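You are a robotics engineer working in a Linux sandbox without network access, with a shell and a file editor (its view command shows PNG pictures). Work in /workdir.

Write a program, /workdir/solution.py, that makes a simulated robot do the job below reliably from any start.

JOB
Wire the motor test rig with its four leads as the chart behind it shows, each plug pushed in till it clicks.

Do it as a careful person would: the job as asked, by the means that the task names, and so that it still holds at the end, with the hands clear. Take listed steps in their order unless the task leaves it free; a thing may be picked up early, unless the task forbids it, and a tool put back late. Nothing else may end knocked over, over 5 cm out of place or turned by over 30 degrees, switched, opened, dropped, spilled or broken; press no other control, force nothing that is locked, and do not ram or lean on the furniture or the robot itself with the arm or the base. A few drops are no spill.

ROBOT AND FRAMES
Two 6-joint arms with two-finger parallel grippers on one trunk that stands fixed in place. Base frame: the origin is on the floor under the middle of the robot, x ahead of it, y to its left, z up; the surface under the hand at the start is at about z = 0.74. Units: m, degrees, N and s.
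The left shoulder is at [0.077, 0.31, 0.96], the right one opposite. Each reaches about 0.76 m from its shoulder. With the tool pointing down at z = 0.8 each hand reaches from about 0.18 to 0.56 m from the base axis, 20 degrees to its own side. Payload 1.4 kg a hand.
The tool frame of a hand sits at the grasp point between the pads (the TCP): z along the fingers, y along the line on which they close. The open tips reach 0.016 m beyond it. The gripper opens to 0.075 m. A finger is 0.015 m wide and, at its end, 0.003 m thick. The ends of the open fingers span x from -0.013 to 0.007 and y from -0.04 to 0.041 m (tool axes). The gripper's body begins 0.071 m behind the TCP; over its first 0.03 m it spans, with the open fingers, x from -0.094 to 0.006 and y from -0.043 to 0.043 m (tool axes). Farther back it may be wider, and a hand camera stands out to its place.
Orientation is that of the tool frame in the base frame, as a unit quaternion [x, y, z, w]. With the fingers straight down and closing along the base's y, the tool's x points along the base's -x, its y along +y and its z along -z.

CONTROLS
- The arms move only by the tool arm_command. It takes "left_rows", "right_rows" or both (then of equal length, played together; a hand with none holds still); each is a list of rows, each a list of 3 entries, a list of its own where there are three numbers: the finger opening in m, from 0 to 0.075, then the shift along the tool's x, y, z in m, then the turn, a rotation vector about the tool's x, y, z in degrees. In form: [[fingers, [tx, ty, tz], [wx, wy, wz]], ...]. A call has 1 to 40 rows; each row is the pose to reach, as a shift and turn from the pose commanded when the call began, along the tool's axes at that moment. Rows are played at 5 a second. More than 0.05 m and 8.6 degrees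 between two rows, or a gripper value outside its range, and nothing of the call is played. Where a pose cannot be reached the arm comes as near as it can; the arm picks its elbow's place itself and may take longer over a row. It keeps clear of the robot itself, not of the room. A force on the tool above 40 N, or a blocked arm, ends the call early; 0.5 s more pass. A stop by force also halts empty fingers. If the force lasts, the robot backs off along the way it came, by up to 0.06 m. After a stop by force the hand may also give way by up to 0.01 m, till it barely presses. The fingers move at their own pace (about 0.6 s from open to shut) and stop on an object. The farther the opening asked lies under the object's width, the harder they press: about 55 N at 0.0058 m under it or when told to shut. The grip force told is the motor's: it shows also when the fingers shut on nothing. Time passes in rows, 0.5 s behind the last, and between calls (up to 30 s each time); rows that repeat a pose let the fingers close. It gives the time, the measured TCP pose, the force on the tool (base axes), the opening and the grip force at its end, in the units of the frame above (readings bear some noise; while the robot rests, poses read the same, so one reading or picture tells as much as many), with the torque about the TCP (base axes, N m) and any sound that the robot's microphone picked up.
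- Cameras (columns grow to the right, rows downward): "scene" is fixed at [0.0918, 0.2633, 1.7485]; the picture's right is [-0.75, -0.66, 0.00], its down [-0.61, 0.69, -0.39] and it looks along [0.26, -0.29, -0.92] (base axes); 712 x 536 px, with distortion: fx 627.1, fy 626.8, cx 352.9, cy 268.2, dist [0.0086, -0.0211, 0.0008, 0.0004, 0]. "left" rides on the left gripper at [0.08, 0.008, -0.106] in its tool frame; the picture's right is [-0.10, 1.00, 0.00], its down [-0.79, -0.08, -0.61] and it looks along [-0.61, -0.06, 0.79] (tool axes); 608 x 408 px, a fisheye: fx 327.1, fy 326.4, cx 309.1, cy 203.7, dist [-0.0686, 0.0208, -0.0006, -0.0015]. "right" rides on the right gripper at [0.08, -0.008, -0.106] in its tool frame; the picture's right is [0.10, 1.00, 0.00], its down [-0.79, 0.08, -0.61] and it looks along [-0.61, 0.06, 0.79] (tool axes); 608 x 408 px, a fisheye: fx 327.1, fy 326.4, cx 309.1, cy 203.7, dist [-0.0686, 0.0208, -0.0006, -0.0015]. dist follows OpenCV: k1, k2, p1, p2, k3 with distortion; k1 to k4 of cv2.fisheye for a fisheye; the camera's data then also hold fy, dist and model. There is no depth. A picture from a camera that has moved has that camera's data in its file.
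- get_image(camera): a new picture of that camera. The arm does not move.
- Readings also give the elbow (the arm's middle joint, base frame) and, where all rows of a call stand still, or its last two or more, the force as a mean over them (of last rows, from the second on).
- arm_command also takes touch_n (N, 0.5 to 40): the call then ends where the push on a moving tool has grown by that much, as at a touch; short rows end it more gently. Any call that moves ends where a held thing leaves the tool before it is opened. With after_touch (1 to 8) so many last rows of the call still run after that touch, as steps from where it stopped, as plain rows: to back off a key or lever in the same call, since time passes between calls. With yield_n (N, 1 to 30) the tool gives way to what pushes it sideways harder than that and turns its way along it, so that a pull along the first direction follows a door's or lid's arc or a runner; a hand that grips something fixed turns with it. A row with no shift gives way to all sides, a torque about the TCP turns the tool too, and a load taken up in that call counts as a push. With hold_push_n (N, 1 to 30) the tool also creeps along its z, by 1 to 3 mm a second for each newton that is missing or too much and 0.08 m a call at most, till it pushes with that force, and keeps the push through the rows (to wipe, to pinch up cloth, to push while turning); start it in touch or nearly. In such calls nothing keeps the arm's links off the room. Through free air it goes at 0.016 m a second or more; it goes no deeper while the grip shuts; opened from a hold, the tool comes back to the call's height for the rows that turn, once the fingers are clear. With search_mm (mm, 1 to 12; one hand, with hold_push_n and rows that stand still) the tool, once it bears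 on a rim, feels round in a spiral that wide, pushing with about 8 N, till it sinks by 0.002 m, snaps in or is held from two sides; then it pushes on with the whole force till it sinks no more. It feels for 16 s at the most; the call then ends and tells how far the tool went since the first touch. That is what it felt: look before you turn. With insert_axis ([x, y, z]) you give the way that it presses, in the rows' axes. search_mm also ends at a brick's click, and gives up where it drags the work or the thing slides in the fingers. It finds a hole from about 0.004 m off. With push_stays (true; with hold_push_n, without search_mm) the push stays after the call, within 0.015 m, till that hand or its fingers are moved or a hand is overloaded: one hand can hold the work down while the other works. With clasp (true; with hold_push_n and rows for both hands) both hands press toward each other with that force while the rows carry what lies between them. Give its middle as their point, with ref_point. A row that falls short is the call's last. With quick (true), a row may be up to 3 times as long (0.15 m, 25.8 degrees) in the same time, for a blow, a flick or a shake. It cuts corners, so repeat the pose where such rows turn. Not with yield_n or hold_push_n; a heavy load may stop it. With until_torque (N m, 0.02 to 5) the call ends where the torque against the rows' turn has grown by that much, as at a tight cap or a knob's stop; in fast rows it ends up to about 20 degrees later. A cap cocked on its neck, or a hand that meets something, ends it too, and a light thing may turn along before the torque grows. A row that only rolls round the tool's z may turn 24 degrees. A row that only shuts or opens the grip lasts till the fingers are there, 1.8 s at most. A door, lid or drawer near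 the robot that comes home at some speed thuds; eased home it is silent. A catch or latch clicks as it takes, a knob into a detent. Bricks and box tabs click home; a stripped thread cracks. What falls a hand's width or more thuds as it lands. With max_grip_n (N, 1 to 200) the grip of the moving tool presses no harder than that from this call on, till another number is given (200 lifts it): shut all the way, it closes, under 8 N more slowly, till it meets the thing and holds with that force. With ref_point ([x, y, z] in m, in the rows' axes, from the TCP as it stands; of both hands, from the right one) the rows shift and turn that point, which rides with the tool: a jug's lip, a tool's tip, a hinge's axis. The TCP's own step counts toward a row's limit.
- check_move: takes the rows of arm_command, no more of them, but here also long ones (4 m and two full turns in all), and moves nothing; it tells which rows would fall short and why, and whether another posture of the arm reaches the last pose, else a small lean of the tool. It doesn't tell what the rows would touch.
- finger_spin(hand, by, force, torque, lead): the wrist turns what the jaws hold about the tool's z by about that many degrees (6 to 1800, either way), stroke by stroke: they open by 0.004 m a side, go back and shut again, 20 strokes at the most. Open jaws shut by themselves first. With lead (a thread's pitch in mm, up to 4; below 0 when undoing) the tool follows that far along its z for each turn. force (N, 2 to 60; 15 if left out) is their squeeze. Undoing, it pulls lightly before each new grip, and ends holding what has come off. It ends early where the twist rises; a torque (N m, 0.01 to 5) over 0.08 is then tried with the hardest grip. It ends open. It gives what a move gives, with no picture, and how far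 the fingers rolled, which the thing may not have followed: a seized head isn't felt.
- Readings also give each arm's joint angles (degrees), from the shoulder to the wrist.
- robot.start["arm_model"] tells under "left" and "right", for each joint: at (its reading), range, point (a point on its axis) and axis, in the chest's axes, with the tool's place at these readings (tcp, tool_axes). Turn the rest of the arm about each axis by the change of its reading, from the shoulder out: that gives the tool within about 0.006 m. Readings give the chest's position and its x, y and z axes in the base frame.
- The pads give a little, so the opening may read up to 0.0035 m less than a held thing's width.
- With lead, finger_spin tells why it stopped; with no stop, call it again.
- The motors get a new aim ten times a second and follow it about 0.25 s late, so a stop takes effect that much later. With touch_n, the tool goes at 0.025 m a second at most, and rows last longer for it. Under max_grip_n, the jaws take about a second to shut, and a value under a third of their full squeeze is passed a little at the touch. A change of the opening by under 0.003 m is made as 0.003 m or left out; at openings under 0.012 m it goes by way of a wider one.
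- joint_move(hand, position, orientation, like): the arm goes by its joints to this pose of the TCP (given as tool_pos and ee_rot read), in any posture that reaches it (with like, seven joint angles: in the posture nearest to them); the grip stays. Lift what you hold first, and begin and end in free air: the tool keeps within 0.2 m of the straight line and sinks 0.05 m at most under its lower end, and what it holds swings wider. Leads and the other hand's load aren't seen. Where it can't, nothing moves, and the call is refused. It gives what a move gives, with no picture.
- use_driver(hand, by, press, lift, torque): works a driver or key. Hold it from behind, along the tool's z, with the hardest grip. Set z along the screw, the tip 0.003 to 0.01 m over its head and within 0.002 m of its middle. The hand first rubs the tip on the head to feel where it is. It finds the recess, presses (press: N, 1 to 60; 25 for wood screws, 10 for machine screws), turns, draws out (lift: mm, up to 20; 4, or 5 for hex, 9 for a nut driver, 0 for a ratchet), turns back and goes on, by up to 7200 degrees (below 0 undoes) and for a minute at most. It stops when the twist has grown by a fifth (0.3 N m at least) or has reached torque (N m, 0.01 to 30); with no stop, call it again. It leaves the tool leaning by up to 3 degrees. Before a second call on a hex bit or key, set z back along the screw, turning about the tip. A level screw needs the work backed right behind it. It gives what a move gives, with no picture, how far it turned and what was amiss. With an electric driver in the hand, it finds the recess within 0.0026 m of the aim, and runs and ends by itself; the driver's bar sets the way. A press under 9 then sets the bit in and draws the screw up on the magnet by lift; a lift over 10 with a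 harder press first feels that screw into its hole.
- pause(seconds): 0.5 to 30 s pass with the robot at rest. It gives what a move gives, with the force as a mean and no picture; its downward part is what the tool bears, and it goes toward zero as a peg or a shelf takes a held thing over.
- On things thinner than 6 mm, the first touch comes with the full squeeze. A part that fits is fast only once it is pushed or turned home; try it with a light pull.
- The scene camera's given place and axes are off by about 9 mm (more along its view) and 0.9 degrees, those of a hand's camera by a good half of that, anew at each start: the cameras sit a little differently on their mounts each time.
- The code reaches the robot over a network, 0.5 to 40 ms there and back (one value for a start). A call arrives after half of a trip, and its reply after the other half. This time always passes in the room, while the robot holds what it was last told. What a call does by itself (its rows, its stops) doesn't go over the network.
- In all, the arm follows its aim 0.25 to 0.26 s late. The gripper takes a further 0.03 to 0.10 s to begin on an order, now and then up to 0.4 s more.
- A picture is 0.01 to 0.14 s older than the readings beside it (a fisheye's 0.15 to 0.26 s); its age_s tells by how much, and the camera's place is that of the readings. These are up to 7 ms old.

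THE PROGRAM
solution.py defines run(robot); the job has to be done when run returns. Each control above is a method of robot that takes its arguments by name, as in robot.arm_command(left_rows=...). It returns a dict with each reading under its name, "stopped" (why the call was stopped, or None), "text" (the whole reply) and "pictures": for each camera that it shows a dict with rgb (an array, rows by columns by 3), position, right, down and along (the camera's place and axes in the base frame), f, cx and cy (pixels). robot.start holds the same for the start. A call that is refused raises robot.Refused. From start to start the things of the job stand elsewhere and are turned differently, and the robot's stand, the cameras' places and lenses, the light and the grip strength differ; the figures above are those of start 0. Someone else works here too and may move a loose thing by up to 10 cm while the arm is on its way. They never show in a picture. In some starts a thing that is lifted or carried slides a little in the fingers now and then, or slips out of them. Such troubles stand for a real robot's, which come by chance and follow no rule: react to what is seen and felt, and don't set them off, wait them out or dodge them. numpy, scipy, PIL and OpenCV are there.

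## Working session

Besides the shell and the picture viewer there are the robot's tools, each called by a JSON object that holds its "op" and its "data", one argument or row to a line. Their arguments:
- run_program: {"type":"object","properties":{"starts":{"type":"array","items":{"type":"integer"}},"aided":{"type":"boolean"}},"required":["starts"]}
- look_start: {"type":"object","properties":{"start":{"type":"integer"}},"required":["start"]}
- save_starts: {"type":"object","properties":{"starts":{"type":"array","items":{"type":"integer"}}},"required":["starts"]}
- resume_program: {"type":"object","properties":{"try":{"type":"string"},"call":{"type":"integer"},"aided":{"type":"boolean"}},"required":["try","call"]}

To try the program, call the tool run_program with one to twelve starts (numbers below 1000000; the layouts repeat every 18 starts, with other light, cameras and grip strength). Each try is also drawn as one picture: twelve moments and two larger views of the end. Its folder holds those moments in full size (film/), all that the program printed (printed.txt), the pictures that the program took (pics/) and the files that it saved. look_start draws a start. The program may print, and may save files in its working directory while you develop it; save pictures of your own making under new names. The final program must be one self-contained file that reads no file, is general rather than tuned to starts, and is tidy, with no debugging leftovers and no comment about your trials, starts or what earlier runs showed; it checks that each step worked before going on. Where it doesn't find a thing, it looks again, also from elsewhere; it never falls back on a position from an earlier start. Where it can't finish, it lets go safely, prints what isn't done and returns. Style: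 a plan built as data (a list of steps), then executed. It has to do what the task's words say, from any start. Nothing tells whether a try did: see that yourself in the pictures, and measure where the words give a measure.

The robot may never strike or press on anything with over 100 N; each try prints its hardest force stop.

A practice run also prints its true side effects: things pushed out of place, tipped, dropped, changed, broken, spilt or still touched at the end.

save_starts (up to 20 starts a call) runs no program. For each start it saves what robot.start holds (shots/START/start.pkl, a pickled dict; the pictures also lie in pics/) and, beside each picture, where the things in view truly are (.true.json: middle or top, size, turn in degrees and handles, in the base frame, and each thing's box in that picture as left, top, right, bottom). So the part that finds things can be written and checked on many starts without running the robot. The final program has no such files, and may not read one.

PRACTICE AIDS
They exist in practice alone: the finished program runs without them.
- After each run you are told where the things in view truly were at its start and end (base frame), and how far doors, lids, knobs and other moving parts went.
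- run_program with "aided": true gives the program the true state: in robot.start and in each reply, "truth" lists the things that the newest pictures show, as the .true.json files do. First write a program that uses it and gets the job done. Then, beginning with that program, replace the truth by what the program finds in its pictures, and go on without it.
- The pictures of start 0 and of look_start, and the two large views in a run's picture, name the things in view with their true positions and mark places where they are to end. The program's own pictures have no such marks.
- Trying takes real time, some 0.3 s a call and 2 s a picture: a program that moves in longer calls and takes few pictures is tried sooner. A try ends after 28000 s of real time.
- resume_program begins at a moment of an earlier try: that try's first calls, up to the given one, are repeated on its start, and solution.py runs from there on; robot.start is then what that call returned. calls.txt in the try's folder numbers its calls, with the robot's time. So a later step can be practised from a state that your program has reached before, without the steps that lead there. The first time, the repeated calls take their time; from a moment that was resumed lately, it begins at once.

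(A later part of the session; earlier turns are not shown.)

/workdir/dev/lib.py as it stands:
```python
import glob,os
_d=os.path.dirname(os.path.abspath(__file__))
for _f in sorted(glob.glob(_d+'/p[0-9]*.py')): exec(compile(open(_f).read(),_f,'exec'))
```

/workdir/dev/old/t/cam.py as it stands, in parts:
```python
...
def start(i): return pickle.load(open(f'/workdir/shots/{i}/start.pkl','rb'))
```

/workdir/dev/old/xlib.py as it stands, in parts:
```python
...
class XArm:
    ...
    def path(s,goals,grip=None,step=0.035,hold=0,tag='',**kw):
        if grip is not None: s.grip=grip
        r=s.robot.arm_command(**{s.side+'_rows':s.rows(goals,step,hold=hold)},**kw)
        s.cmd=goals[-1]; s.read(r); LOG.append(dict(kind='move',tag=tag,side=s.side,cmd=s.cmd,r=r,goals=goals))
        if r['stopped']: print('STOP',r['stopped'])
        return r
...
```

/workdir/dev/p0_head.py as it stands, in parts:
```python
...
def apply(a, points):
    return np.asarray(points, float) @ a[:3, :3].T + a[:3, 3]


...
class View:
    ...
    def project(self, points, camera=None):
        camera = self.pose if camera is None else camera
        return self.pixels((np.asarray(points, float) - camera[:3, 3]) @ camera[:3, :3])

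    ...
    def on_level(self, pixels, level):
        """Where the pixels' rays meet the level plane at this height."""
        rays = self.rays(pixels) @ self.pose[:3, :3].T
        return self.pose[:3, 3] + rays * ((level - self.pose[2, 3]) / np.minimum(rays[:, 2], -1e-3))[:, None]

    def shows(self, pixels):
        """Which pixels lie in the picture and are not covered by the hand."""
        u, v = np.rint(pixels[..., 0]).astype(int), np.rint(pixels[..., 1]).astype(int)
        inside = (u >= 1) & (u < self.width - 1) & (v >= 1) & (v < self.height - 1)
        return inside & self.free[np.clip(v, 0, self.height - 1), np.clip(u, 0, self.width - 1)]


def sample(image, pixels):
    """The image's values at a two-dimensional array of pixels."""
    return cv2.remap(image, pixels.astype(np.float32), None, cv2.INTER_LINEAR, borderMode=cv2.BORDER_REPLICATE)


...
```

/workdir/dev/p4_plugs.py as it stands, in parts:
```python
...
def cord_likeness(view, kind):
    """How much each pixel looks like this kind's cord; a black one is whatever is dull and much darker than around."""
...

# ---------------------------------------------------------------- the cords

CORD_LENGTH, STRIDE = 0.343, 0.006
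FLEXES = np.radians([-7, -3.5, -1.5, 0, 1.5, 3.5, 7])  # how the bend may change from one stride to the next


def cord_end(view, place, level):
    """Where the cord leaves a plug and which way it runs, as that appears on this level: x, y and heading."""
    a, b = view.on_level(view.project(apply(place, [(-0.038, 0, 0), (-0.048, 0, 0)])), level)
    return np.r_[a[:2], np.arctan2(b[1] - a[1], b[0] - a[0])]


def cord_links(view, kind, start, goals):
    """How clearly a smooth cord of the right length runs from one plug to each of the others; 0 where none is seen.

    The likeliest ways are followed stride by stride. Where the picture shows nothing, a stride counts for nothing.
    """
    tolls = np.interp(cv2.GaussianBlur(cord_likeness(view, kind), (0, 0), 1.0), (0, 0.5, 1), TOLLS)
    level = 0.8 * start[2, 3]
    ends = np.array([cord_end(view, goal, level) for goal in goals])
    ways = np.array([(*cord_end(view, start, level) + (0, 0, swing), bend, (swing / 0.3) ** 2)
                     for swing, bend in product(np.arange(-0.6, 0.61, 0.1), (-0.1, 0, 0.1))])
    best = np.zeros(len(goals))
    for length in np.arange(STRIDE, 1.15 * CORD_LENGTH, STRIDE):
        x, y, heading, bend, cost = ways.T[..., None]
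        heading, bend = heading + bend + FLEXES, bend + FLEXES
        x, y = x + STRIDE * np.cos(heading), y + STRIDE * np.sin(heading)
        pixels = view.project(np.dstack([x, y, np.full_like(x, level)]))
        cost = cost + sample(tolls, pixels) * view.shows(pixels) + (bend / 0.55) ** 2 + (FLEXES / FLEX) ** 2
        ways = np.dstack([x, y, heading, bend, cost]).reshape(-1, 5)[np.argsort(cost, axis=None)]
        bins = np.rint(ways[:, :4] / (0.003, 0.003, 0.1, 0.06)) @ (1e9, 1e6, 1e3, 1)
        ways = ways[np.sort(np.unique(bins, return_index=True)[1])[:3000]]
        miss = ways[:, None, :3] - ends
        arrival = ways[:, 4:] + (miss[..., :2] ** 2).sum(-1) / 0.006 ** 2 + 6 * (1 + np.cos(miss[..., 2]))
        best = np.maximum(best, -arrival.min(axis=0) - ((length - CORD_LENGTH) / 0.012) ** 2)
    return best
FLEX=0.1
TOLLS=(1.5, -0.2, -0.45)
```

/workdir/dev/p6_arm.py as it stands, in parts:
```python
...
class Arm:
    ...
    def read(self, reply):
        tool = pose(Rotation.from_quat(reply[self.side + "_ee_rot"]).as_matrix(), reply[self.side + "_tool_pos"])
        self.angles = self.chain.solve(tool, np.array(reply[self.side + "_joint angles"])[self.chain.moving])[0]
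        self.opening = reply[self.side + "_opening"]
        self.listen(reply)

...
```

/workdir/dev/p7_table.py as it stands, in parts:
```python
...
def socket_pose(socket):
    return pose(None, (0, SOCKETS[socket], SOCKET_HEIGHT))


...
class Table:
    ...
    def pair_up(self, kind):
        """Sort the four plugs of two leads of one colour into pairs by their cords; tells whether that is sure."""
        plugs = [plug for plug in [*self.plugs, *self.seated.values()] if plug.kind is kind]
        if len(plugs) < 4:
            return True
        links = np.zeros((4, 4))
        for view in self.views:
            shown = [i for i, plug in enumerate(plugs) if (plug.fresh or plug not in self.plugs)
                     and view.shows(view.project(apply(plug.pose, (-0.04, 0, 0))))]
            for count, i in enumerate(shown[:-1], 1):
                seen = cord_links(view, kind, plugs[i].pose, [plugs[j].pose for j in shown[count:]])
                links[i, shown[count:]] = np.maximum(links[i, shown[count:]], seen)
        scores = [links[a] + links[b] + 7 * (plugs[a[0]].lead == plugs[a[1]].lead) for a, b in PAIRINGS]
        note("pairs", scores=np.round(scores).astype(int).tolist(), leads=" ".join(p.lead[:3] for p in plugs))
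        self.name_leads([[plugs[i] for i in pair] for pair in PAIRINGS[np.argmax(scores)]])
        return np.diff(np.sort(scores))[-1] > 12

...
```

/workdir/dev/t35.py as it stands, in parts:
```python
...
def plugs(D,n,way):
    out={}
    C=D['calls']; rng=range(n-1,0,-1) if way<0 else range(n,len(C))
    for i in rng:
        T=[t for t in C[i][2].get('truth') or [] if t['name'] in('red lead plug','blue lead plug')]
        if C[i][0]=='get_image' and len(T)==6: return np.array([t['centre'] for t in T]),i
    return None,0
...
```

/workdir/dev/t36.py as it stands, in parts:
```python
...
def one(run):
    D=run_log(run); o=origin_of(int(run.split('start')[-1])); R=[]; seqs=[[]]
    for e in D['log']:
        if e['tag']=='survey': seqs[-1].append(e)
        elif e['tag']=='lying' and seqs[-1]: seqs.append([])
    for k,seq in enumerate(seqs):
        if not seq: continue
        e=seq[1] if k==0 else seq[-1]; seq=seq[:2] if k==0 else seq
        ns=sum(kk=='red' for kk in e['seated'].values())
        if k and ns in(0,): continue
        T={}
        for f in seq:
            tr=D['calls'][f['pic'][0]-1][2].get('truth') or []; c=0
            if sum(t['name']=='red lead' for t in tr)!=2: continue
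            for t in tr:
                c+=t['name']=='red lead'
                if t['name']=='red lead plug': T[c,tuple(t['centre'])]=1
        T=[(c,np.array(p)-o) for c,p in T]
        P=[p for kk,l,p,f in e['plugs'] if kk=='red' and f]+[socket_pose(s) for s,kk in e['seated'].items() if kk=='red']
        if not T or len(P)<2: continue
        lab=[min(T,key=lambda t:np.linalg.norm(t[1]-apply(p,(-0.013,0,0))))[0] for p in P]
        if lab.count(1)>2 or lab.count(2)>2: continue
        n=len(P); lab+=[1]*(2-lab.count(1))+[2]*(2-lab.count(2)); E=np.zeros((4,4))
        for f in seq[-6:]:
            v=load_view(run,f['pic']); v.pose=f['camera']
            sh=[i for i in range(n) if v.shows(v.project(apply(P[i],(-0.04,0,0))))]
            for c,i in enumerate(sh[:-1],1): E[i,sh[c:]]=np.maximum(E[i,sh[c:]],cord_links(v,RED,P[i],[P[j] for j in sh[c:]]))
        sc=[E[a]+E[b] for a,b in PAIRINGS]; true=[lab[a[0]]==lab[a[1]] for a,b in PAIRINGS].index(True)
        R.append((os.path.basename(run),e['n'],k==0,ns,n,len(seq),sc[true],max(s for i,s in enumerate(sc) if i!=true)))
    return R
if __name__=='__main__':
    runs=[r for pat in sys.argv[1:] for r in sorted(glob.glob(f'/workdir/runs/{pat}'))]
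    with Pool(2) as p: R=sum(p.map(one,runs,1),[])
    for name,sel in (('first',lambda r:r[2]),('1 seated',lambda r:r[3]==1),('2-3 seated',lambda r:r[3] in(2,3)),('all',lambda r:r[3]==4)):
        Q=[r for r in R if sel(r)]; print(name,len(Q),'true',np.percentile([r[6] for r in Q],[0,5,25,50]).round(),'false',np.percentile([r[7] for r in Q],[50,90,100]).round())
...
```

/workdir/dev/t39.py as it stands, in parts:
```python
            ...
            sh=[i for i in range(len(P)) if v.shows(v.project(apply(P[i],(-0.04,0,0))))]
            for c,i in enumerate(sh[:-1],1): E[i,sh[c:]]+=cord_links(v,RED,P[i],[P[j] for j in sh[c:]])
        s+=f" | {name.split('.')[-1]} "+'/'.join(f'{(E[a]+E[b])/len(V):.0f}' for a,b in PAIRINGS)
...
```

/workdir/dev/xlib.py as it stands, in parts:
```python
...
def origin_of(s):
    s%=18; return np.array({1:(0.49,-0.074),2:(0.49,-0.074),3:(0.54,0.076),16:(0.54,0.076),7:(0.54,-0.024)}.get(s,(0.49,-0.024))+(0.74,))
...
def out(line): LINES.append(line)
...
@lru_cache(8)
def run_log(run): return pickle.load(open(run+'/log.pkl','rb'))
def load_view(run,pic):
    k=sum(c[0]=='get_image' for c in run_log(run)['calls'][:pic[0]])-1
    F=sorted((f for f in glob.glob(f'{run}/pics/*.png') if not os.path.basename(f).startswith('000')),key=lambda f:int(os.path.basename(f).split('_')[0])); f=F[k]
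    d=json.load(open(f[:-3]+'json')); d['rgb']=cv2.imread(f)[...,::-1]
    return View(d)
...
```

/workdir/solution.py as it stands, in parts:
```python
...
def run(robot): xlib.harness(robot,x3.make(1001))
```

```bash
cd /workdir/dev; ls /workdir/runs | sed 's/_start.*//' | uniq -c | tail -20; cat > t40.py <<'E'
# per-view link scores of the red cords against the truth, for several settings of the tracer
from xlib import *
from multiprocessing import Pool
def cases_of(run):
    D=run_log(run); o=origin_of(int(run.split('start')[-1])); R=[]; seqs=[[]]
    for e in D['log']:
        if e['tag']=='survey': seqs[-1].append(e)
        elif e['tag']=='lying' and seqs[-1]: seqs.append([])
    for k,seq in enumerate(seqs):
        if not seq: continue
        e=seq[1] if k==0 else seq[-1]; seq=seq[:2] if k==0 else seq
        ns=sum(kk=='red' for kk in e['seated'].values())
        if k and ns in(0,): continue
        T={}
        for f in seq:
            tr=D['calls'][f['pic'][0]-1][2].get('truth') or []; c=0
            if sum(t['name']=='red lead' for t in tr)!=2: continue
            for t in tr:
                c+=t['name']=='red lead'
                if t['name']=='red lead plug': T[c,tuple(t['centre'])]=1
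        T=[(c,np.array(p)-o) for c,p in T]
        P=[p for kk,l,p,f in e['plugs'] if kk=='red' and f]+[socket_pose(s) for s,kk in e['seated'].items() if kk=='red']
        if not T or len(P)<2: continue
        near=[min(T,key=lambda t:np.linalg.norm(t[1]-apply(p,(-0.013,0,0)))) for p in P]
        if max(np.linalg.norm(t[1]-apply(p,(-0.013,0,0))) for t,p in zip(near,P))>0.012: continue
        lab=[t[0] for t in near]
        if lab.count(1)>2 or lab.count(2)>2: continue
        n=len(P); lab+=[1]*(2-lab.count(1))+[2]*(2-lab.count(2))
        true=[lab[a[0]]==lab[a[1]] for a,b in PAIRINGS].index(True)
        R.append(dict(run=run,n=e['n'],first=k==0,ns=ns,P=P,true=true,views=[(f['pic'],f['camera']) for f in seq[-6:]]))
    return R
def score(arg):
    c,(flex,tolls)=arg; lib.FLEX,lib.TOLLS=flex,tolls; P=c['P']; out=[]
    for pic,cam in c['views']:
        v=load_view(c['run'],pic); v.pose=cam; E=np.zeros((4,4))
        sh=[i for i in range(len(P)) if v.shows(v.project(apply(P[i],(-0.04,0,0))))]
        for k,i in enumerate(sh[:-1],1): E[i,sh[k:]]=cord_links(v,RED,P[i],[P[j] for j in sh[k:]])
        out.append(E)
    return np.array(out)
def report(C,S,agg):
    R=[]
    for c,E in zip(C,S):
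        E=agg(E); sc=[E[a]+E[b] for a,b in PAIRINGS]; t=c['true']
        R.append((os.path.basename(c['run']),c['n'],c['first'],c['ns'],len(c['P']),len(c['views']),sc[t],max(s for i,s in enumerate(sc) if i!=t)))
    for name,sel in (('first',lambda r:r[2]),('1 seated',lambda r:r[3]==1),('2-3 seated',lambda r:r[3] in(2,3)),('all',lambda r:r[3]==4)):
        Q=[r for r in R if sel(r)]; print(' ',name,len(Q),'margin',np.percentile([r[6]-r[7] for r in Q],[0,5,25,50]).round(),' '.join(f'{r[0].replace("_start",".")}:{r[1]}={r[6]:.0f}/{r[7]:.0f}' for r in sorted(Q,key=lambda r:r[6]-r[7])[:4]))
if __name__=='__main__':
    if not os.path.exists('paircases.pkl'):
        runs=[r for pat in ('032_*','033_*','034_*','035_*','036_*','037_*','039_*') for r in sorted(glob.glob(f'/workdir/runs/{pat}')) if os.path.exists(r+'/log.pkl')]
        with Pool(2) as p: C=sum(p.map(cases_of,runs,1),[])
        pickle.dump(C,open('paircases.pkl','wb'))
    C=pickle.load(open('paircases.pkl','rb')); print(len(C),'cases',sum(len(c['views']) for c in C),'views')
    for setting in eval(sys.argv[1]):
        t0=time.time()
        with Pool(2) as p: S=p.map(score,[(c,setting) for c in C],4)
        pickle.dump(S,open(f'pairs_{setting[0]}_{"_".join(map(str,setting[1]))}.pkl','wb'))
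        print(setting,f'{time.time()-t0:.0f}s'); report(C,S,lambda E:E.sum(0))
E
timeout 570 python t40.py "[(0.07,(2,0.6,-0.8))]"
```

```text
      1 021
      4 022
      1 023
      1 024
      1 025
      6 026
     11 027
      7 028
      2 029
      4 030
      6 031
     10 032
      1 034
      1 035
      1 036
     12 037
     12 038
      1 039
      3 040
      1 042
196 cases 388 views
(0.07, (2, 0.6, -0.8)) 171s
  first 26 margin [-11.   0.  22.  52.] 037.80:8=0/11 034.57:11=0/0 035.57:11=0/0 036.57:11=0/0
  1 seated 24 margin [ 0. 26. 31. 33.] 034.57:162=0/0 039.1001:1447=26/0 037.109:142=28/0 032.71:128=30/0
  2-3 seated 120 margin [ 0.  0. 21. 32.] 032.70:286=0/0 034.57:193=0/0 034.57:210=0/0 034.57:224=0/0
  all 26 margin [  0.  11. 278. 301.] 034.57:606=0/0 034.57:541=9/0 034.57:455=14/0 039.1001:1701=200/15
```

```bash
cd /workdir/dev; cat > t41.py <<'E'
from t40 import *
import t40
def simple_links(view, kind, start, goals):
    BENDS=np.radians(np.arange(-24,25,8))
    tolls = np.interp(cv2.GaussianBlur(cord_likeness(view, kind), (0, 0), 1.0), (0, 0.5, 1), lib.TOLLS)
    level = 0.8 * start[2, 3]
    ends = np.array([cord_end(view, goal, level) for goal in goals])
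    ways = np.array([(*cord_end(view, start, level) + (0, 0, swing), (swing / 0.3) ** 2) for swing in np.arange(-0.6, 0.61, 0.1)])
    best = np.zeros(len(goals))
    for length in np.arange(STRIDE, 1.15 * CORD_LENGTH, STRIDE):
        x, y, heading, cost = ways.T[..., None]
        heading = heading + BENDS
        x, y = x + STRIDE * np.cos(heading), y + STRIDE * np.sin(heading)
        pixels = view.project(np.dstack([x, y, np.full_like(x, level)]))
        cost = cost + sample(tolls, pixels) * view.shows(pixels) + (BENDS / -lib.FLEX) ** 2
        ways = np.dstack([x, y, heading, cost]).reshape(-1, 4)[np.argsort(cost, axis=None)]
        bins = np.rint(ways[:, :3] / (0.003, 0.003, 0.14)) @ (1e6, 1e3, 1)
        ways = ways[np.sort(np.unique(bins, return_index=True)[1])[:2000]]
        miss = ways[:, None, :3] - ends
        arrival = ways[:, 3:] + (miss[..., :2] ** 2).sum(-1) / 0.006 ** 2 + 6 * (1 + np.cos(miss[..., 2]))
        best = np.maximum(best, -arrival.min(axis=0) - ((length - CORD_LENGTH) / 0.012) ** 2)
    return best
if __name__=='__main__':
    C=[c for c in pickle.load(open('paircases.pkl','rb'))]
    for setting in eval(sys.argv[1]):
        t40.cord_links=simple_links if setting[0]<0 else lib.cord_links
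        t0=time.time()
        with Pool(2) as p: S=p.map(score,[(c,setting) for c in C],4)
        pickle.dump(S,open(f'pairs_{setting[0]}_{"_".join(map(str,setting[1]))}.pkl','wb'))
        keep=[i for i,c in enumerate(C) if os.path.basename(c['run'])[:3] not in('034','035','036')]
        print(setting,f'{time.time()-t0:.0f}s'); report([C[i] for i in keep],[S[i] for i in keep],lambda E:E.sum(0))
E
timeout 575 python t41.py "[(-0.45,(1.5,-0.2,-0.45)),(-0.45,(2,0.6,-0.8)),(0.1,(1.5,0,-0.7))]"
```

```text
(-0.45, (1.5, -0.2, -0.45)) 103s
  first 23 margin [ 0. 13. 32. 46.] 037.80:8=0/0 032.71:8=13/0 037.110:8=14/0 032.64:8=18/0
  1 seated 23 margin [16. 18. 21. 22.] 039.1001:1447=16/0 037.109:142=18/0 037.80:139=19/0 037.72:151=21/0
  2-3 seated 114 margin [ 4. 13. 17. 21.] 039.1001:1650=36/33 039.1001:1350=28/22 039.1001:1254=31/22 039.1001:1300=32/21
  all 23 margin [103. 199. 215. 220.] 039.1001:1701=147/44 032.70:365=199/0 037.88:329=210/9 037.80:306=203/0
(-0.45, (2, 0.6, -0.8)) 99s
  first 23 margin [ 0. 20. 51. 65.] 037.80:8=0/0 032.64:8=20/0 037.110:8=21/0 032.63:8=78/47
  1 seated 23 margin [33. 34. 37. 38.] 039.1001:1447=33/0 037.109:142=34/0 032.63:149=36/0 032.85:127=36/0
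  2-3 seated 114 margin [ 5. 11. 24. 35.] 032.70:286=5/0 032.70:255=8/0 037.80:228=8/0 039.1001:1650=67/59
  all 23 margin [223. 299. 338. 355.] 039.1001:1701=300/77 032.70:365=311/12 037.88:329=367/68 037.80:306=319/7
(0.1, (1.5, 0, -0.7)) 159s
  first 23 margin [-12.  20.  45.  67.] 037.80:8=0/12 037.110:8=20/0 032.64:8=22/0 032.63:8=68/39
  1 seated 23 margin [27. 30. 32. 33.] 039.1001:1447=27/0 037.109:142=29/0 032.71:128=32/0 032.85:127=32/0
  2-3 seated 114 margin [ 7. 19. 25. 33.] 039.1001:1350=44/37 032.70:286=15/0 037.80:228=16/0 037.88:250=16/0
  all 23 margin [214. 299. 321. 332.] 039.1001:1701=236/23 032.70:365=300/2 037.80:306=310/1 037.76:333=319/3
```

```bash
cd /workdir/dev; python show.py 37.80 "[2,5,8]" full 2>&1 | tail -3; grep -m6 survey /workdir/runs/037_start80/notes.txt; cat show.py | head -30
```

```text
5 survey m18 sup(-95,9,16) sup(-112,64,13) sig(-104,-101,1) sig(-113,-54,-3) pow(-128,-199,-1) pow(-127,-141,-1)
8 survey m17 mot(-78,171,-13) mot(-91,115,-12) sup(-96,7,15) sup(-112,61,14) sig(-105,-100,1) sig(-113,-53,-2) pow(-128,-199,-1) pow(-127,-141,-1)
25 survey m11 sup(-95,10,14) sig(-104,-101,1) sig(-113,-54,-3) pow(-81,-228,-1) pow(-92,-124,16)
41 survey m11 sup(-95,10,14) sig(-105,-101,2) sig(-113,-54,-2) pow(-75,-222,8) pow(-82,-161,11)
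44 survey m15 mot(-78,171,-12) mot(-91,114,-13) sup(-95,6,16) sup(-112,61,14) sig(-105,-100,1) sig(-113,-53,-2) pow(-75,-222,8) pow(-82,-161,11)
82 survey m12 mot(-132,-51,69) sup(-94,-6,13) sup(-109,50,12) sig(-105,-102,1) sig(-107,-73,-4) pow(-76,-223,10) pow(-82,-163,11)
# python show.py RUN "[call numbers]" [crop]   : pictures with what was found drawn in
from xlib import *
run=rundir(sys.argv[1]); D=pickle.load(open(run+'/log.pkl','rb')); want=eval(sys.argv[2]); mode=sys.argv[3] if len(sys.argv)>3 else 'full'
T=[]
for n in want:
    e=min([e for e in D['log'] if 'camera' in e],key=lambda e:abs(e['n']-n)); n=e['n']; v=load_view(run,e['pic']); v.pose=e['camera']
    z={'full':1,'big':2,'crop':3,'top':1}[mode]
    im=cv2.resize((255*(v.rgb/230).clip(0,1)**0.8).astype(np.uint8),None,fx=z,fy=z,interpolation=cv2.INTER_CUBIC)
    P=[(KIND[k],p) for k,l,p,f in e.get('plugs',[]) if f]+([(KIND[e['kind']],e['place'])] if 'place' in e else [])
    for kind,p in P:
        pts=plug_edges(v,v.pose,kind,p,None)[0]
        for u in np.rint((v.project(apply(p,pts))+0.5)*z-0.5).astype(int)[::(2 if z<3 else 1)]:
            if 0<=u[0]<im.shape[1] and 0<=u[1]<im.shape[0]: im[u[1],u[0]]=(255,0,255)
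    if mode=='crop':
        c=(v.project(apply(P[0][1],[-0.012,0,0]))+0.5)*z; im=cv2.getRectSubPix(im,(330,330),tuple(c))
    if mode=='top':
        xs=np.arange(0.02,-0.31,-0.0008); ys=np.arange(0.3,-0.3,-0.0008); G=np.stack(np.broadcast_arrays(xs[:,None],ys[None],0.004),-1)
        im=sample(im,v.project(G))
        for k,c in e.get('cords',{}).items():
            m=np.unpackbits(c)[:GRID.shape[0]*GRID.shape[1]].reshape(GRID.shape[:2])[cells(G)]>0
            m&=~(cv2.erode(m.astype(np.uint8),np.ones((3,3)))>0); im[m]={'red':(255,150,150),'blue':(0,255,255),'black':(255,255,255)}[k]
        im=im[::-1,::-1]
    im=np.ascontiguousarray(im[::-1,::-1,::-1]); cv2.putText(im,f"{n} {e['tag']}",(5,18),0,0.6,(255,255,255),2); T.append(im)
sheet(T,{'full':min(3,len(T)),'big':1,'crop':min(5,len(T)),'top':min(2,len(T))}[mode])
```

```bash
cd /workdir/dev; python show.py 37.80 "[5,8]" big
```

```text
(no output)
```

View /workdir/view/a.png

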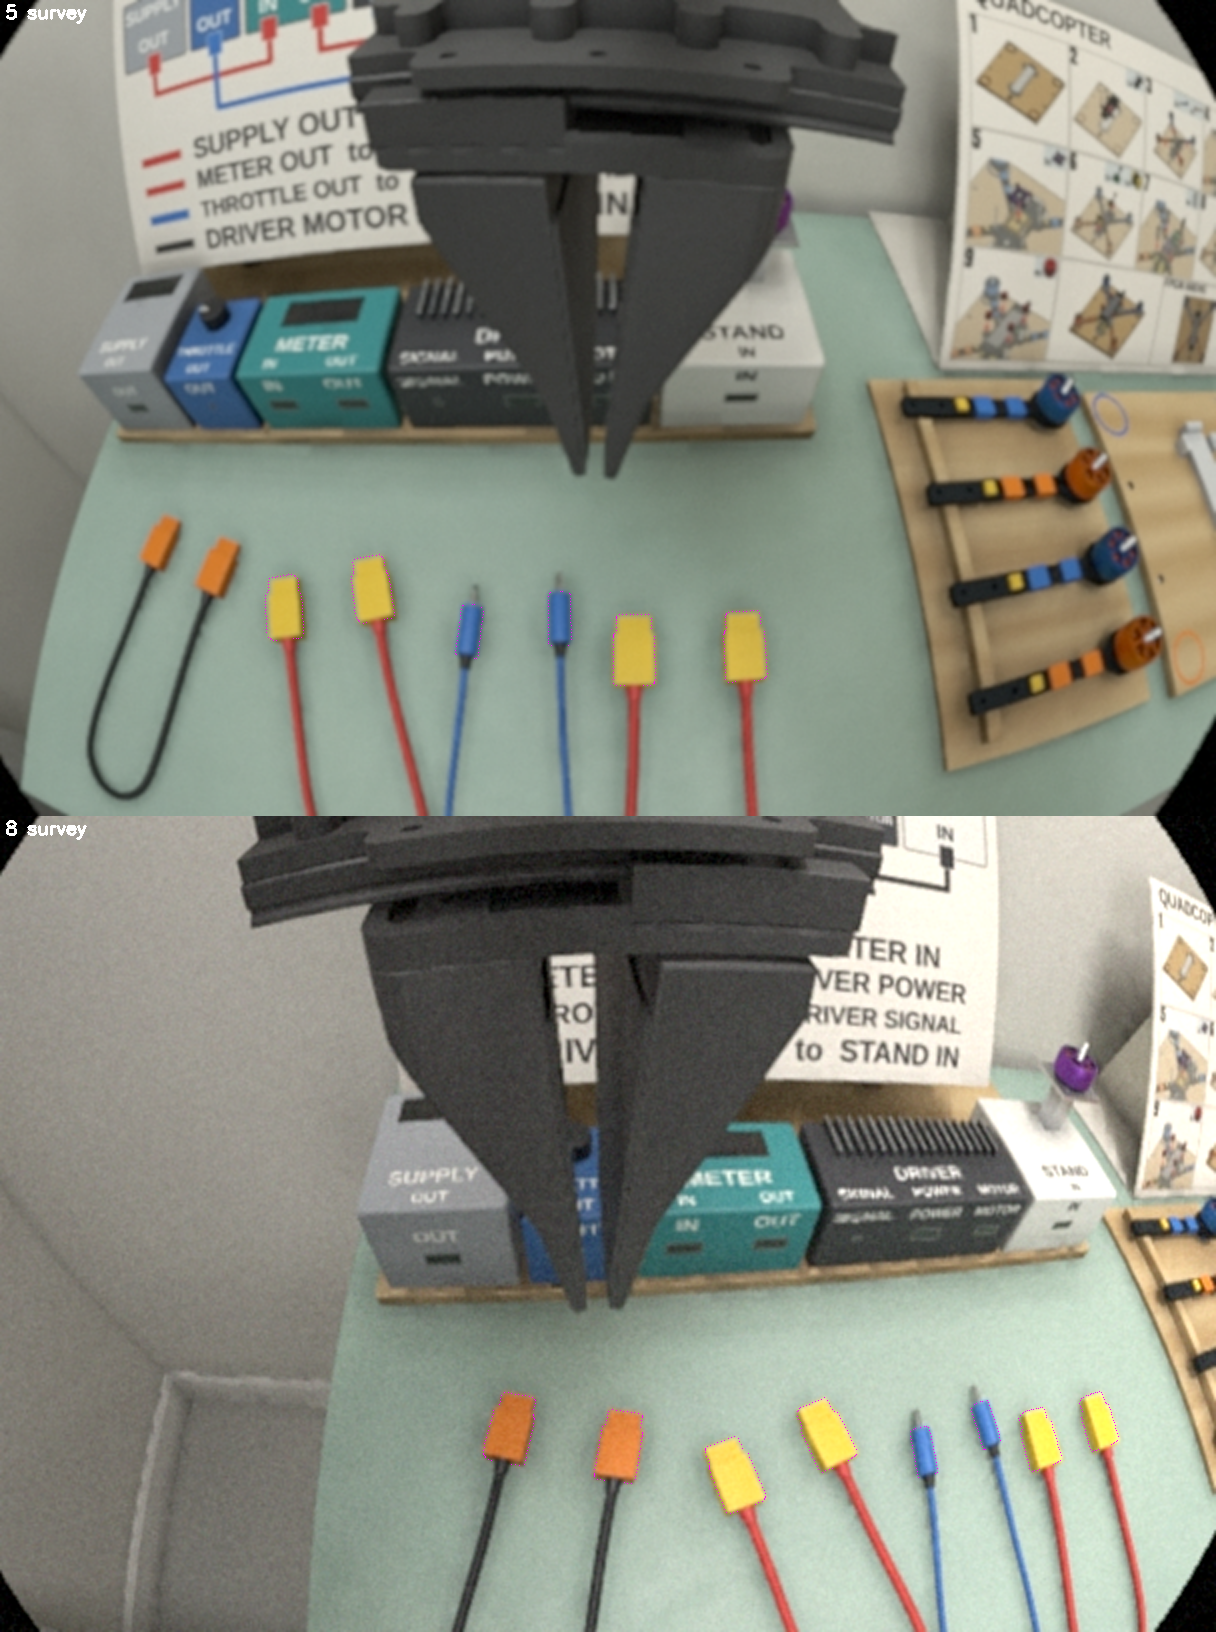

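```bash
cd /workdir/dev; sed -e 's/^from xlib import \*/from t41 import */' -e 's/+=cord_links(/+=simple_links(/' t39.py > t42.py; python t42.py "[(-0.45,(1.5,-0.2,-0.45)),(-0.45,(2,0.6,-0.8)),(-0.35,(2,0.6,-0.8)),(-0.3,(2,0.6,-0.8)),(-0.25,(2,0.6,-0.8)),(-0.35,(2,0.3,-0.7))]"
```

```text
-0.45 (1.5, -0.2, -0.45) | X 33/30/0 | 1001:1701 11/0/28 | 1001:775 28/19/0 | 1001:834 23/22/0 | 63:8 7/17/2 | 88:329 26/0/0 | 110:8 7/0/0 | 64:8 0/0/9 | 109:142 18/0/0 | 1001:1447 16/0/0
-0.45 (2, 0.6, -0.8) | X 57/52/0 | 1001:1701 19/3/54 | 1001:775 59/43/17 | 1001:834 53/52/7 | 63:8 24/39/12 | 88:329 45/0/0 | 110:8 10/0/0 | 64:8 0/0/10 | 109:142 34/0/0 | 1001:1447 33/0/0
-0.35 (2, 0.6, -0.8) | X 52/47/0 | 1001:1701 13/1/46 | 1001:775 49/35/11 | 1001:834 38/43/0 | 63:8 0/24/7 | 88:329 39/0/0 | 110:8 9/0/0 | 64:8 0/0/9 | 109:142 32/0/0 | 1001:1447 29/0/0
-0.3 (2, 0.6, -0.8) | X 49/42/0 | 1001:1701 13/0/39 | 1001:775 39/31/5 | 1001:834 27/36/0 | 63:8 0/21/0 | 88:329 35/1/0 | 110:8 8/0/0 | 64:8 0/0/7 | 109:142 30/0/0 | 1001:1447 26/0/0
-0.25 (2, 0.6, -0.8) | X 43/35/0 | 1001:1701 10/0/28 | 1001:775 25/27/0 | 1001:834 10/25/0 | 63:8 0/17/0 | 88:329 28/0/0 | 110:8 0/0/0 | 64:8 0/0/6 | 109:142 27/0/0 | 1001:1447 21/0/0
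-0.35 (2, 0.3, -0.7) | X 46/41/0 | 1001:1701 11/0/39 | 1001:775 40/29/6 | 1001:834 31/34/0 | 63:8 0/21/5 | 88:329 34/0/0 | 110:8 9/0/0 | 64:8 0/0/9 | 109:142 27/0/0 | 1001:1447 25/0/0
```

```bash
cd /workdir/dev; cat ed.py; cat > e.py <<'E'
from ed import *
s=open('p4_plugs.py').read()
i=s.index('# ---------------------------------------------------------------- the cords')
s=s[:i].rstrip('\n')+'''


# ---------------------------------------------------------------- the cords

CORD_LENGTH, STRIDE = 0.343, 0.006
BENDS = np.radians(np.arange(-24, 25, 8))  # how a cord may turn from one stride to the next


def cord_end(view, place, level):
    """Where the cord leaves a plug and which way it runs, as that appears on this level: x, y and heading."""
    a, b = view.on_level(view.project(apply(place, [(-0.038, 0, 0), (-0.048, 0, 0)])), level)
    return np.r_[a[:2], np.arctan2(b[1] - a[1], b[0] - a[0])]


def cord_links(view, kind, start, goals):
    """How clearly a smooth cord of the right length runs from one plug to each of the others; 0 where none is seen.

    The likeliest ways are followed stride by stride. Where the picture shows nothing, a stride counts for nothing.
    """
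    tolls = np.interp(cv2.GaussianBlur(cord_likeness(view, kind), (0, 0), 1.0), (0, 0.5, 1), (2, 0.6, -0.8))
    level = 0.8 * start[2, 3]
    ends = np.array([cord_end(view, goal, level) for goal in goals])
    ways = np.array([(*cord_end(view, start, level) + (0, 0, swing), (swing / 0.3) ** 2)
                     for swing in np.arange(-0.6, 0.61, 0.1)])
    best = np.zeros(len(goals))
    for length in np.arange(STRIDE, 1.15 * CORD_LENGTH, STRIDE):
        x, y, heading, cost = ways.T[..., None]
        heading = heading + BENDS
        x, y = x + STRIDE * np.cos(heading), y + STRIDE * np.sin(heading)
        pixels = view.project(np.dstack([x, y, np.full_like(x, level)]))
        cost = cost + sample(tolls, pixels) * view.shows(pixels) + (BENDS / 0.35) ** 2
        ways = np.dstack([x, y, heading, cost]).reshape(-1, 4)[np.argsort(cost, axis=None)]
        bins = np.rint(ways[:, :3] / (0.003, 0.003, 0.14)) @ (1e6, 1e3, 1)
        ways = ways[np.sort(np.unique(bins, return_index=True)[1])[:2000]]
        miss = ways[:, None, :3] - ends
        arrival = ways[:, 3:] + (miss[..., :2] ** 2).sum(-1) / 0.006 ** 2 + 6 * (1 + np.cos(miss[..., 2]))
        best = np.maximum(best, -arrival.min(axis=0) - ((length - CORD_LENGTH) / 0.012) ** 2)
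    return best
'''
open('p4_plugs.py','w').write(s)
s=open('p7_table.py').read()
old=s[s.index("                seen = cord_links("):s.index("        scores = [links[a]")]
s=s.replace(old,"                links[i, shown[count:]] += cord_links(view, kind, plugs[i].pose, [plugs[j].pose for j in shown[count:]])\n")
open('p7_table.py','w').write(s)
E
python e.py; sed -n '/def pair_up/,/def name_leads/p' p7_table.py; timeout 500 python t41.py "[(0.35,(2,0.6,-0.8))]"
```

```text
def sub(f,a,b,count=1):
    s=open(f).read()
    if s.count(a)<1 or count==1 and s.count(a)!=1: print('FAILED',f,s.count(a),a[:80]); return
    open(f,'w').write(s.replace(a,b))
def between(f,a,b,new):
    s=open(f).read()
    try: i=s.index(a); j=s.index(b,i+1) if b else len(s)
    except ValueError: print('FAILED',f,a[:60],b); return
    open(f,'w').write(s[:i]+new+s[j:])
    def pair_up(self, kind):
        """Sort the four plugs of two leads of one colour into pairs by their cords; tells whether that is sure."""
        plugs = [plug for plug in [*self.plugs, *self.seated.values()] if plug.kind is kind]
        if len(plugs) < 4:
            return True
        links = np.zeros((4, 4))
        for view in self.views:
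            shown = [i for i, plug in enumerate(plugs) if (plug.fresh or plug not in self.plugs)
                     and view.shows(view.project(apply(plug.pose, (-0.04, 0, 0))))]
            for count, i in enumerate(shown[:-1], 1):
                links[i, shown[count:]] += cord_links(view, kind, plugs[i].pose, [plugs[j].pose for j in shown[count:]])
        scores = [links[a] + links[b] + 7 * (plugs[a[0]].lead == plugs[a[1]].lead) for a, b in PAIRINGS]
        note("pairs", scores=np.round(scores).astype(int).tolist(), leads=" ".join(p.lead[:3] for p in plugs))
        self.name_leads([[plugs[i] for i in pair] for pair in PAIRINGS[np.argmax(scores)]])
        return np.diff(np.sort(scores))[-1] > 12

    def name_leads(self, pairs):
(0.35, (2, 0.6, -0.8)) 98s
  first 23 margin [ 0.  2. 45. 50.] 032.71:8=0/0 037.80:8=0/0 032.64:8=17/0 037.110:8=18/0
  1 seated 23 margin [29. 32. 35. 36.] 039.1001:1447=29/0 037.109:142=32/0 032.63:149=34/0 032.71:128=34/0
  2-3 seated 114 margin [ 2. 10. 21. 31.] 032.70:286=2/0 037.80:228=6/0 032.70:255=6/0 032.70:196=7/0
  all 23 margin [196. 285. 319. 335.] 039.1001:1701=249/54 032.70:365=287/2 037.80:306=293/2 037.88:329=338/45
```

```bash
cd /workdir/dev; cat lib.py | head -20; cat /workdir/solution.py; awk 'length>120 && !/note\(/' p[0-9]*.py
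```

```text
import glob,os
_d=os.path.dirname(os.path.abspath(__file__))
for _f in sorted(glob.glob(_d+'/p[0-9]*.py')): exec(compile(open(_f).read(),_f,'exec'))
import sys; sys.path.insert(0,'/workdir/dev')
import xlib, x3
def run(robot): xlib.harness(robot,x3.make(1001))
```

{"op": "resume_program", "data": {
  "try": "038_start1001",
  "call": 720,
  "aided": true
}}

```text
start 1001: the program ran to its end; ended at 1887 s after 286 calls; force stops 1, the hardest at 40 N; side effects: none; picture: runs/043_start1001/film.png
truly, at the start (base frame, m): red lead middle [0.308, 0.076, 0.743]; red lead plug middle [0.418, 0.061, 0.745], turned -119.0 degrees; red lead plug middle [0.39, 0.01, 0.745], turned -119.0 degrees; red lead middle [0.299, -0.231, 0.743]; red lead plug middle [0.407, -0.237, 0.745], turned -109.0 degrees; red lead plug middle [0.389, -0.292, 0.745], turned -109.0 degrees; blue lead middle [0.292, -0.078, 0.743]; blue lead plug middle [0.395, -0.037, 0.746], turned -83.0 degrees; blue lead plug middle [0.402, -0.094, 0.746], turned -83.0 degrees; black lead middle [0.24, 0.156, 0.743]; black lead plug middle [0.347, 0.175, 0.745], turned -96.0 degrees; black lead plug middle [0.341, 0.117, 0.745], turned -96.0 degrees; arm board middle [0.397, -0.425, 0.748], turned -90.0 degrees; orange motor arm middle [0.3, -0.423, 0.771], turned -88.0 degrees; blue motor arm middle [0.365, -0.423, 0.771], turned -89.0 degrees; orange motor arm middle [0.429, -0.423, 0.771], turned -91.0 degrees
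truly, at the end (base frame, m): red lead middle [0.377, -0.046, 0.766]; red lead plug middle [0.477, -0.104, 0.782], turned 90.0 degrees; red lead plug middle [0.477, 0.001, 0.782], turned 90.0 degrees; red lead middle [0.379, 0.125, 0.763]; red lead plug middle [0.476, 0.187, 0.783], turned -95.0 degrees; red lead plug middle [0.474, 0.053, 0.783], turned -98.0 degrees; blue lead middle [0.386, 0.03, 0.788]; blue lead plug middle [0.479, -0.054, 0.782], turned -91.0 degrees; blue lead plug middle [0.479, 0.11, 0.782], turned -90.0 degrees; black lead middle [0.372, -0.191, 0.773]; black lead plug middle [0.477, -0.154, 0.782], turned -90.0 degrees; black lead plug middle [0.475, -0.23, 0.783], turned -91.0 degrees; orange motor arm middle [0.3, -0.423, 0.771], turned -88.0 degrees; blue motor arm middle [0.365, -0.423, 0.771], turned -89.0 degrees; orange motor arm middle [0.429, -0.423, 0.771], turned -91.0 degrees; arm board middle [0.397, -0.425, 0.748], turned -90.0 degrees
misplaced ['METER IN', 'METER OUT']
Setback: something keeps the fingers from getting down beside the plug
Setback: something keeps the fingers from getting down beside the plug
Setback: the plug isn't where it was seen
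seated {'STAND IN': 'motor lead', 'DRIVER MOTOR': 'motor lead', 'SUPPLY OUT': 'supply lead', 'THROTTLE OUT': 'signal lead', 'DRIVER SIGNAL': 'signal lead', 'DRIVER POWER': 'power lead', 'METER IN': 'supply lead', 'METER OUT': 'power lead'}
seen in:6 calls 286 t 1887 cpu 42 setbacks 3 dabs 9 snaps 2
```

```bash
cd /workdir/dev; grep -v -e ' dab ' /workdir/runs/043_start1001/notes.txt | cut -c1-170 | head -120
```

```text
20 survey m19 
26 survey m10 
32 survey m8 
37 survey m12 
39 survey m8 
41 survey m13 
44 survey m10 
46 survey m6 
48 survey m11 
48 pairs scores=[349, 385, 6] leads=sup sup pow pow
48 inspect gaps=1.2 -0.4 -0.9 -0.1 -1.0 -0.4 -0.5 -0.6
48 grasp power lead right at(0,75,0) H44/-24 op41 as0 enNone c0.11 socket=disconnect
50 lying m23 moved[-0.6  5.2  1.8] [-2.2 -0.6 -2.8] tool[-0.2 -3.9 -1.4] [-3.7 -2.4 69.3] T[-1.2  0.  -2. ] 180 94 sh0.86
55 lying m11 moved[ 0.2 -1.9  0.4] [-0.5 -0.1  0.7] tool[-0.1  2.  -0.1] [ 0.4  2.3 13. ] T[-1.7 -0.1 -1.7] -180 94 sh0.77
57 lying m9 moved[ 0.5 -1.9  0.4] [-0.3  0.3  0.4] tool[ 0.1  2.  -0.6] [ 1.7 -1.8  0.2] T[-2.   0.  -1.8] -179 94 sh0.63
58 grip opening=0.0198
60 pull force=6 at[ 2.2 -2.8 -1.2] [21.7 -0.3 -2.2]
62 pull force=12 at[ 2.3 -2.7 -1.4] [20.9 -0.2 -2.2]
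   !63  pop
64 pull force=18 at[-2.1  3.   0.6] [-16.8 -11.9 -18.7]
71 grasp supply lead right at(0,25,0) H44/-24 op41 as0 enNone c0.52 socket=reconnect
73 lying m25 moved[ 0.3  6.7 -0.7] [-2.3  0.3 -2.5] tool[-0.1 -6.9  0.3] [ 3.2 -0.6 68.4] T[-1.2  0.4 -1.2] 0 92 sh0.91
76 lying m9 moved[ 0.1 -2.1 -0.1] [-0.7 -0.1  1. ] tool[-0.   2.3  0.4] [ 0.4  0.4 15.5] T[-2.   0.4 -0.7] 0 92 sh0.77
78 lying m7 moved[ 0.4 -2.1  0.1] [-0.5 -0.1  0.8] tool[ 0.9  2.  -0.5] [ 4.8 -0.6  2.8] T[-2.6  0.3 -0.4] 0 92 sh0.68
81 lying m7 moved[ 0.  -2.1 -0.1] [-0.2 -0.1  0.6] tool[0.3 1.9 0.7] [-2.2  1.9 -0.8] T[-2.7  0.2 -0.2] 0 92 sh0.88
82 grip opening=0.0198
84 pull force=6 at[ 2.8 -3.  -1.7] [20.4  0.3 -0.1]
86 pull force=12 at[ 2.8 -3.1 -1.9] [19.5  0.1  0.7]
   !87  pop
88 pull force=18 at[-1.2  3.2  1.5] [-26.4  -0.8 -14.8]
92 held m11 share=0.973 hidden=0 moved[ 0.5 -5.9  0.2] [ 0.9 -0.4  2.4] T[-2.6 -0.3 -0.6] 1 96
94 dry at[ 0.1 -0.6  0.4] [-6.2  5.6 10.3]
104 press force=[15, 0, 0] heard= [-0.4  0.9  0.6] [-12.6   0.9  -2.8] m11 T[-2.6 -0.2  0.1] 1 88
106 held m11 share=0.964 hidden=0 moved[ 0.4 -5.9 -0. ] [ 0.8 -0.3  2.4] T[-0.7 -0.3 -0.3] 0 89
112 press force=[15, 0, 0] heard= [0.4 0.1 0.1] [-6.  -0.3 -0. ] m12 T[-1.  -0.3 -1.3] 0 91
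   !113  snap
114 press force=[26, 0, 0] heard=snap [ 0.5  0.1 -0.1] [-0.5 -0.4  0. ] m12 T[-0.5 -0.4 -1.2] -0 91
116 press force=[26, 0, 0] heard= [-0.   0.6  0.2] [-0.4 -0.4  0. ] m12 T[-0.4 -0.5 -1.1] 0 90
121 survey m16 pow(-42,80,43)
121 grasp power lead left at(-42,80,43) H44/-24 op34 as0 en-32 c0.76 LOOP socket=METER OUT
123 lying m8 moved[-8.4  0.8 -4.5] [ 0.1 -0.5 -0.3] tool[ 3.6 -3.4  4.5] [-12.3   2.9  57. ] T[-0.2  0.  -1.2] 179 84 sh0.98
129 lying m8 moved[-0.2 -2.4  2.8] [-7.6 14.9 -0.7] tool[-4.1 -0.  -3.7] [  9.8 -29.5  13.8] T[ 2.6  2.4 -2.3] 178 85 sh0.77
131 lying m4 moved[2.9 1.9 3.5] [-4.9  5.7 -0.3] tool[-3.9 -3.  -4.3] [ 15.9 -25.3   8.8] T[ 1.3  1.5 -0.7] 178 86 sh0.78
134 lying m7 moved[-0.1  1.1  2.1] [-2.3 -3.3  1.1] tool[-0.4 -1.8 -1.8] [2.7 2.1 3.5] T[-0.7 -0.1 -0.5] 180 85 sh0.82
137 lying m7 moved[0. 0. 0.] [0. 0. 0.] tool[-0.5 -0.4  0.1] [-1.  -1.2  7.6] T[-14.7  17.9   1.5] -172 90 sh0.24
138 setback why=something keeps the fingers from getting down beside the plug
142 survey m14 pow(-39,78,42)
144 survey m5 pow(-40,78,47)
146 survey m15 pow(-39,78,41)
149 survey m10 pow(-41,78,38)
151 survey m6 pow(-40,78,38)
153 survey m11 pow(-40,78,38)
153 pairs scores=[30, 257, 0] leads=pow sup pow sup
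153 inspect gaps=1.1 -0.0 -0.4 -0.7 -0.7 -0.4 2.2
153 grasp supply lead right at(-2,75,0) H38/-24 op34 as0 enNone c0.19 socket=tighten
155 lying m25 moved[ 0.4  5.1 -8.3] [-2.5  1.8 -2.5] tool[-0.8 -4.1  9. ] [-2.5 -9.9 70.1] T[-1.5 -0.3 -1.6] 3 94 sh0.81
159 lying m13 moved[-0.1 -1.3 -1.3] [-0.4 -0.2  0.5] tool[0.7 0.9 0.9] [ 3.6  1.  17.2] T[-1.9 -0.3 -1.4] 1 94 sh0.86
161 lying m8 moved[-0.2 -1.8 -0.3] [-0.6 -0.1  0.7] tool[-0.5  2.7  0. ] [-1.4 -4.8 -6.2] T[-2.5  0.7 -1.1] 0 94 sh0.73
162 grip opening=0.0201
164 press force=[26, 2, 3] heard= [-2.1 -0.5  0.1] [-4.5 -0.5 -1.2] m11 T[-3.5 -0.5 -0.6] -1 95
   !165 stopped in row 10 (right hand): the arm was blocked; the commanded pose is now the measured one 
166 press force=[29, 2, 6] heard= [-1.7 -0.6  0. ] [-4.  -0.3 -1. ] m11 T[-4.  -0.3 -0.4] -1 95
   !167 stopped in row 10 (right hand): the arm was blocked; the commanded pose is now the measured one 
168 press force=[31, 2, 4] heard= [-0.6  0.2  0.1] [-4.1 -0.3 -0.9] m12 T[-4.1 -0.3 -1.1] -1 94
   !169 stopped in row 10 (right hand): the arm was blocked; the commanded pose is now the measured one 
170 press force=[31, 2, 10] heard= [ 0.3 -0.3  0.1] [-4.2  0.1 -0.2] m7 T[-4.2  0.1 -0.5] 0 94
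   !171 stopped in row 9 (right hand): the arm was blocked; the commanded pose is now the measured one 
172 press force=[32, 5, 7] heard= [-0.4  0.3  0.1] [-3.8 -0.  -0.4] m7 T[-3.8 -0.  -0.6] 0 94
   !173 stopped in row 10 (right hand): the force on the tool passed its limit at 40 N (the readings are from after the stop); the commanded pose is now the measured one 
174 press force=[32, -1, 7] heard= [-0.6  1.   0. ] [-3.9 -0.3 -0.6] m12 T[-3.9 -0.3 -0.6] 0 93
180 survey m16 pow(-40,78,39)
180 grasp power lead left at(-40,78,39) H38/-24 op41 as0 en-36 c0.69 LOOP socket=METER OUT
182 lying m7 moved[-3.8  2.3 -0.5] [-1.9  0.2  0.6] tool[ 3.8 -1.8  0.8] [-2.   8.3 51. ] T[-0.6 -0.1 -0.6] 179 85 sh0.98
188 lying m6 moved[ 0.  -1.  -2.9] [-3.8  9.   0.8] tool[-5.1 -0.9  2.5] [ 13.7 -31.4   3.8] T[ 1.2 -1.6  0.1] 174 85 sh0.71
190 lying m9 moved[ 1.7 -0.2  3.9] [-1.7  4.4 -1. ] tool[-6.7 -2.4 -5.1] [ 13.6 -31.    6. ] T[ 1.  -0.9 -1.2] 178 86 sh0.89
193 lying m5 moved[-0.8  1.7 -3.5] [  8.6 -25.3   1. ] tool[-3.2 -4.7  3.8] [2.9 8.2 8. ] T[-2.8 -1.6  0.3] -179 85 sh0.92
196 lying m6 moved[ 0.2 -0.8 -1.1] [0.6 0.1 0. ] tool[3.6 0.8 0.8] [-10.6  10.9   8.4] T[-2.4 -1.3  2.1] 180 90 sh0.61
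197 setback why=something keeps the fingers from getting down beside the plug
201 survey m16 pow(-33,68,35)
201 grasp power lead left at(-33,68,35) H44/-24 op41 as0 en-28 c0.30 LOOP socket=METER OUT
203 lying m10 moved[-1.7 -1.5 -1.2] [-1.8  0.1  0.9] tool[ 2.5 -1.4  2.5] [ 6.8  9.3 61.5] T[ 0.3 -0.4 -1. ] 180 85 sh0.98
209 lying m7 moved[0. 0. 0.] [0. 0. 0.] tool[-1.6 -1.6  0.2] [ 8.6 -6.8 10.6] T[  9.3 -22.4  -1. ] 171 85 sh0.12
209 setback why=the plug isn't where it was seen
213 survey m15 pow(-45,92,47)
213 grasp power lead right at(-45,92,47) H25/-44 op16 as0 en-36 c1.74 LOOP to(-113,90,56) socket=METER OUT
217 lying m14 moved[-3.8  1.5 -3.5] [-1.4  0.1  0.2] tool[ 3.3 -3.8  2.6] [11.  -2.9 75.2] T[-0.4  0.3 -1.4] -180 85 sh0.89
223 lying m5 moved[-0.9  0.5 -1.2] [ 1.8 -5.4 -0.3] tool[ 0.7 -0.5  1.3] [-2.3  3.8 10.5] T[ 0.2 -0.9 -1.5] 180 84 sh0.93
225 lying m5 moved[ 0.2  0.  -0.1] [ 0.  -0.4  0.3] tool[ 0.4 -0.4  0.4] [-0.5  4.5  4.4] T[ 0.2 -1.2 -1.2] 180 84 sh0.81
228 lying m4 moved[-0.5 -0.3 -0.1] [ 0.2  0.3 -0. ] tool[ 0.4 -0.4  0.3] [ 1.  -1.4  1.4] T[ 0.4 -1.  -1.2] 180 84 sh0.97
229 grip opening=0.0042
239 survey m13 pow(-101,93,65)
239 grasp power lead right at(-101,93,65) H38/-24 op41 as0 en-40 c0.22 LOOP socket=METER OUT
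242 lying m12 moved[-8.5  1.6 -4.2] [-0.8  0.4 -0.3] tool[ 7.1 -3.7  4.9] [-0.6 -3.  67.9] T[ 0.   0.8 -1.9] 179 84 sh0.93
247 lying m10 moved[0.3 0.5 0. ] [-0.   0.1 -0.2] tool[ 0.5 -0.5 -0.2] [ 3.4  0.5 16.2] T[ 0.   0.9 -2.2] 179 84 sh0.86
249 lying m9 moved[-0.1 -0.4 -0.1] [ 0.   0.1 -0.1] tool[ 0.  -0.  -0.1] [ 1.7 -1.   0.1] T[ 0.   1.  -2.3] 179 84 sh0.63
250 grip opening=0.0198
252 held m10 share=0.857 hidden=0 moved[ 1.6 -1.9 -0.5] [-0.2 -0.2  0. ] T[ 0.4  0.6 -1.2] 179 86
255 held m7 share=0.984 hidden=0 moved[-0.1 -2.  -0.5] [-0.9 -0.1  0.2] T[ 0.8 -0.  -1.6] 179 89
257 dry at[0.2 0.1 0.6] [-9.4  4.   3. ]
265 press force=[15, 0, 0] heard= [ 0.2 -0.4  0. ] [-4.6 -0.6  0.1] m10 T[ 0.4 -0.6 -1.3] 179 90
   !266  snap
267 press force=[26, 0, 0] heard=snap [ 0.4 -0.6 -0. ] [ 0.8 -0.5  0. ] m10 T[ 0.8 -0.5 -1.4] 179 90
269 press force=[26, 0, 0] heard= [ 0.1  0.1 -0.1] [ 0.8 -0.4  0.1] m10 T[ 0.8 -0.4 -1.2] 179 89
274 survey m8 
276 survey m4 
278 survey m11 
281 survey m10 
283 survey m6 
285 survey m12 
285 pairs scores=[0, 190, 0] leads=sup pow sup pow
285 inspect gaps=1.5 -0.2 -0.5 -0.9 -0.5 -0.1 -3.1 -0.7
```

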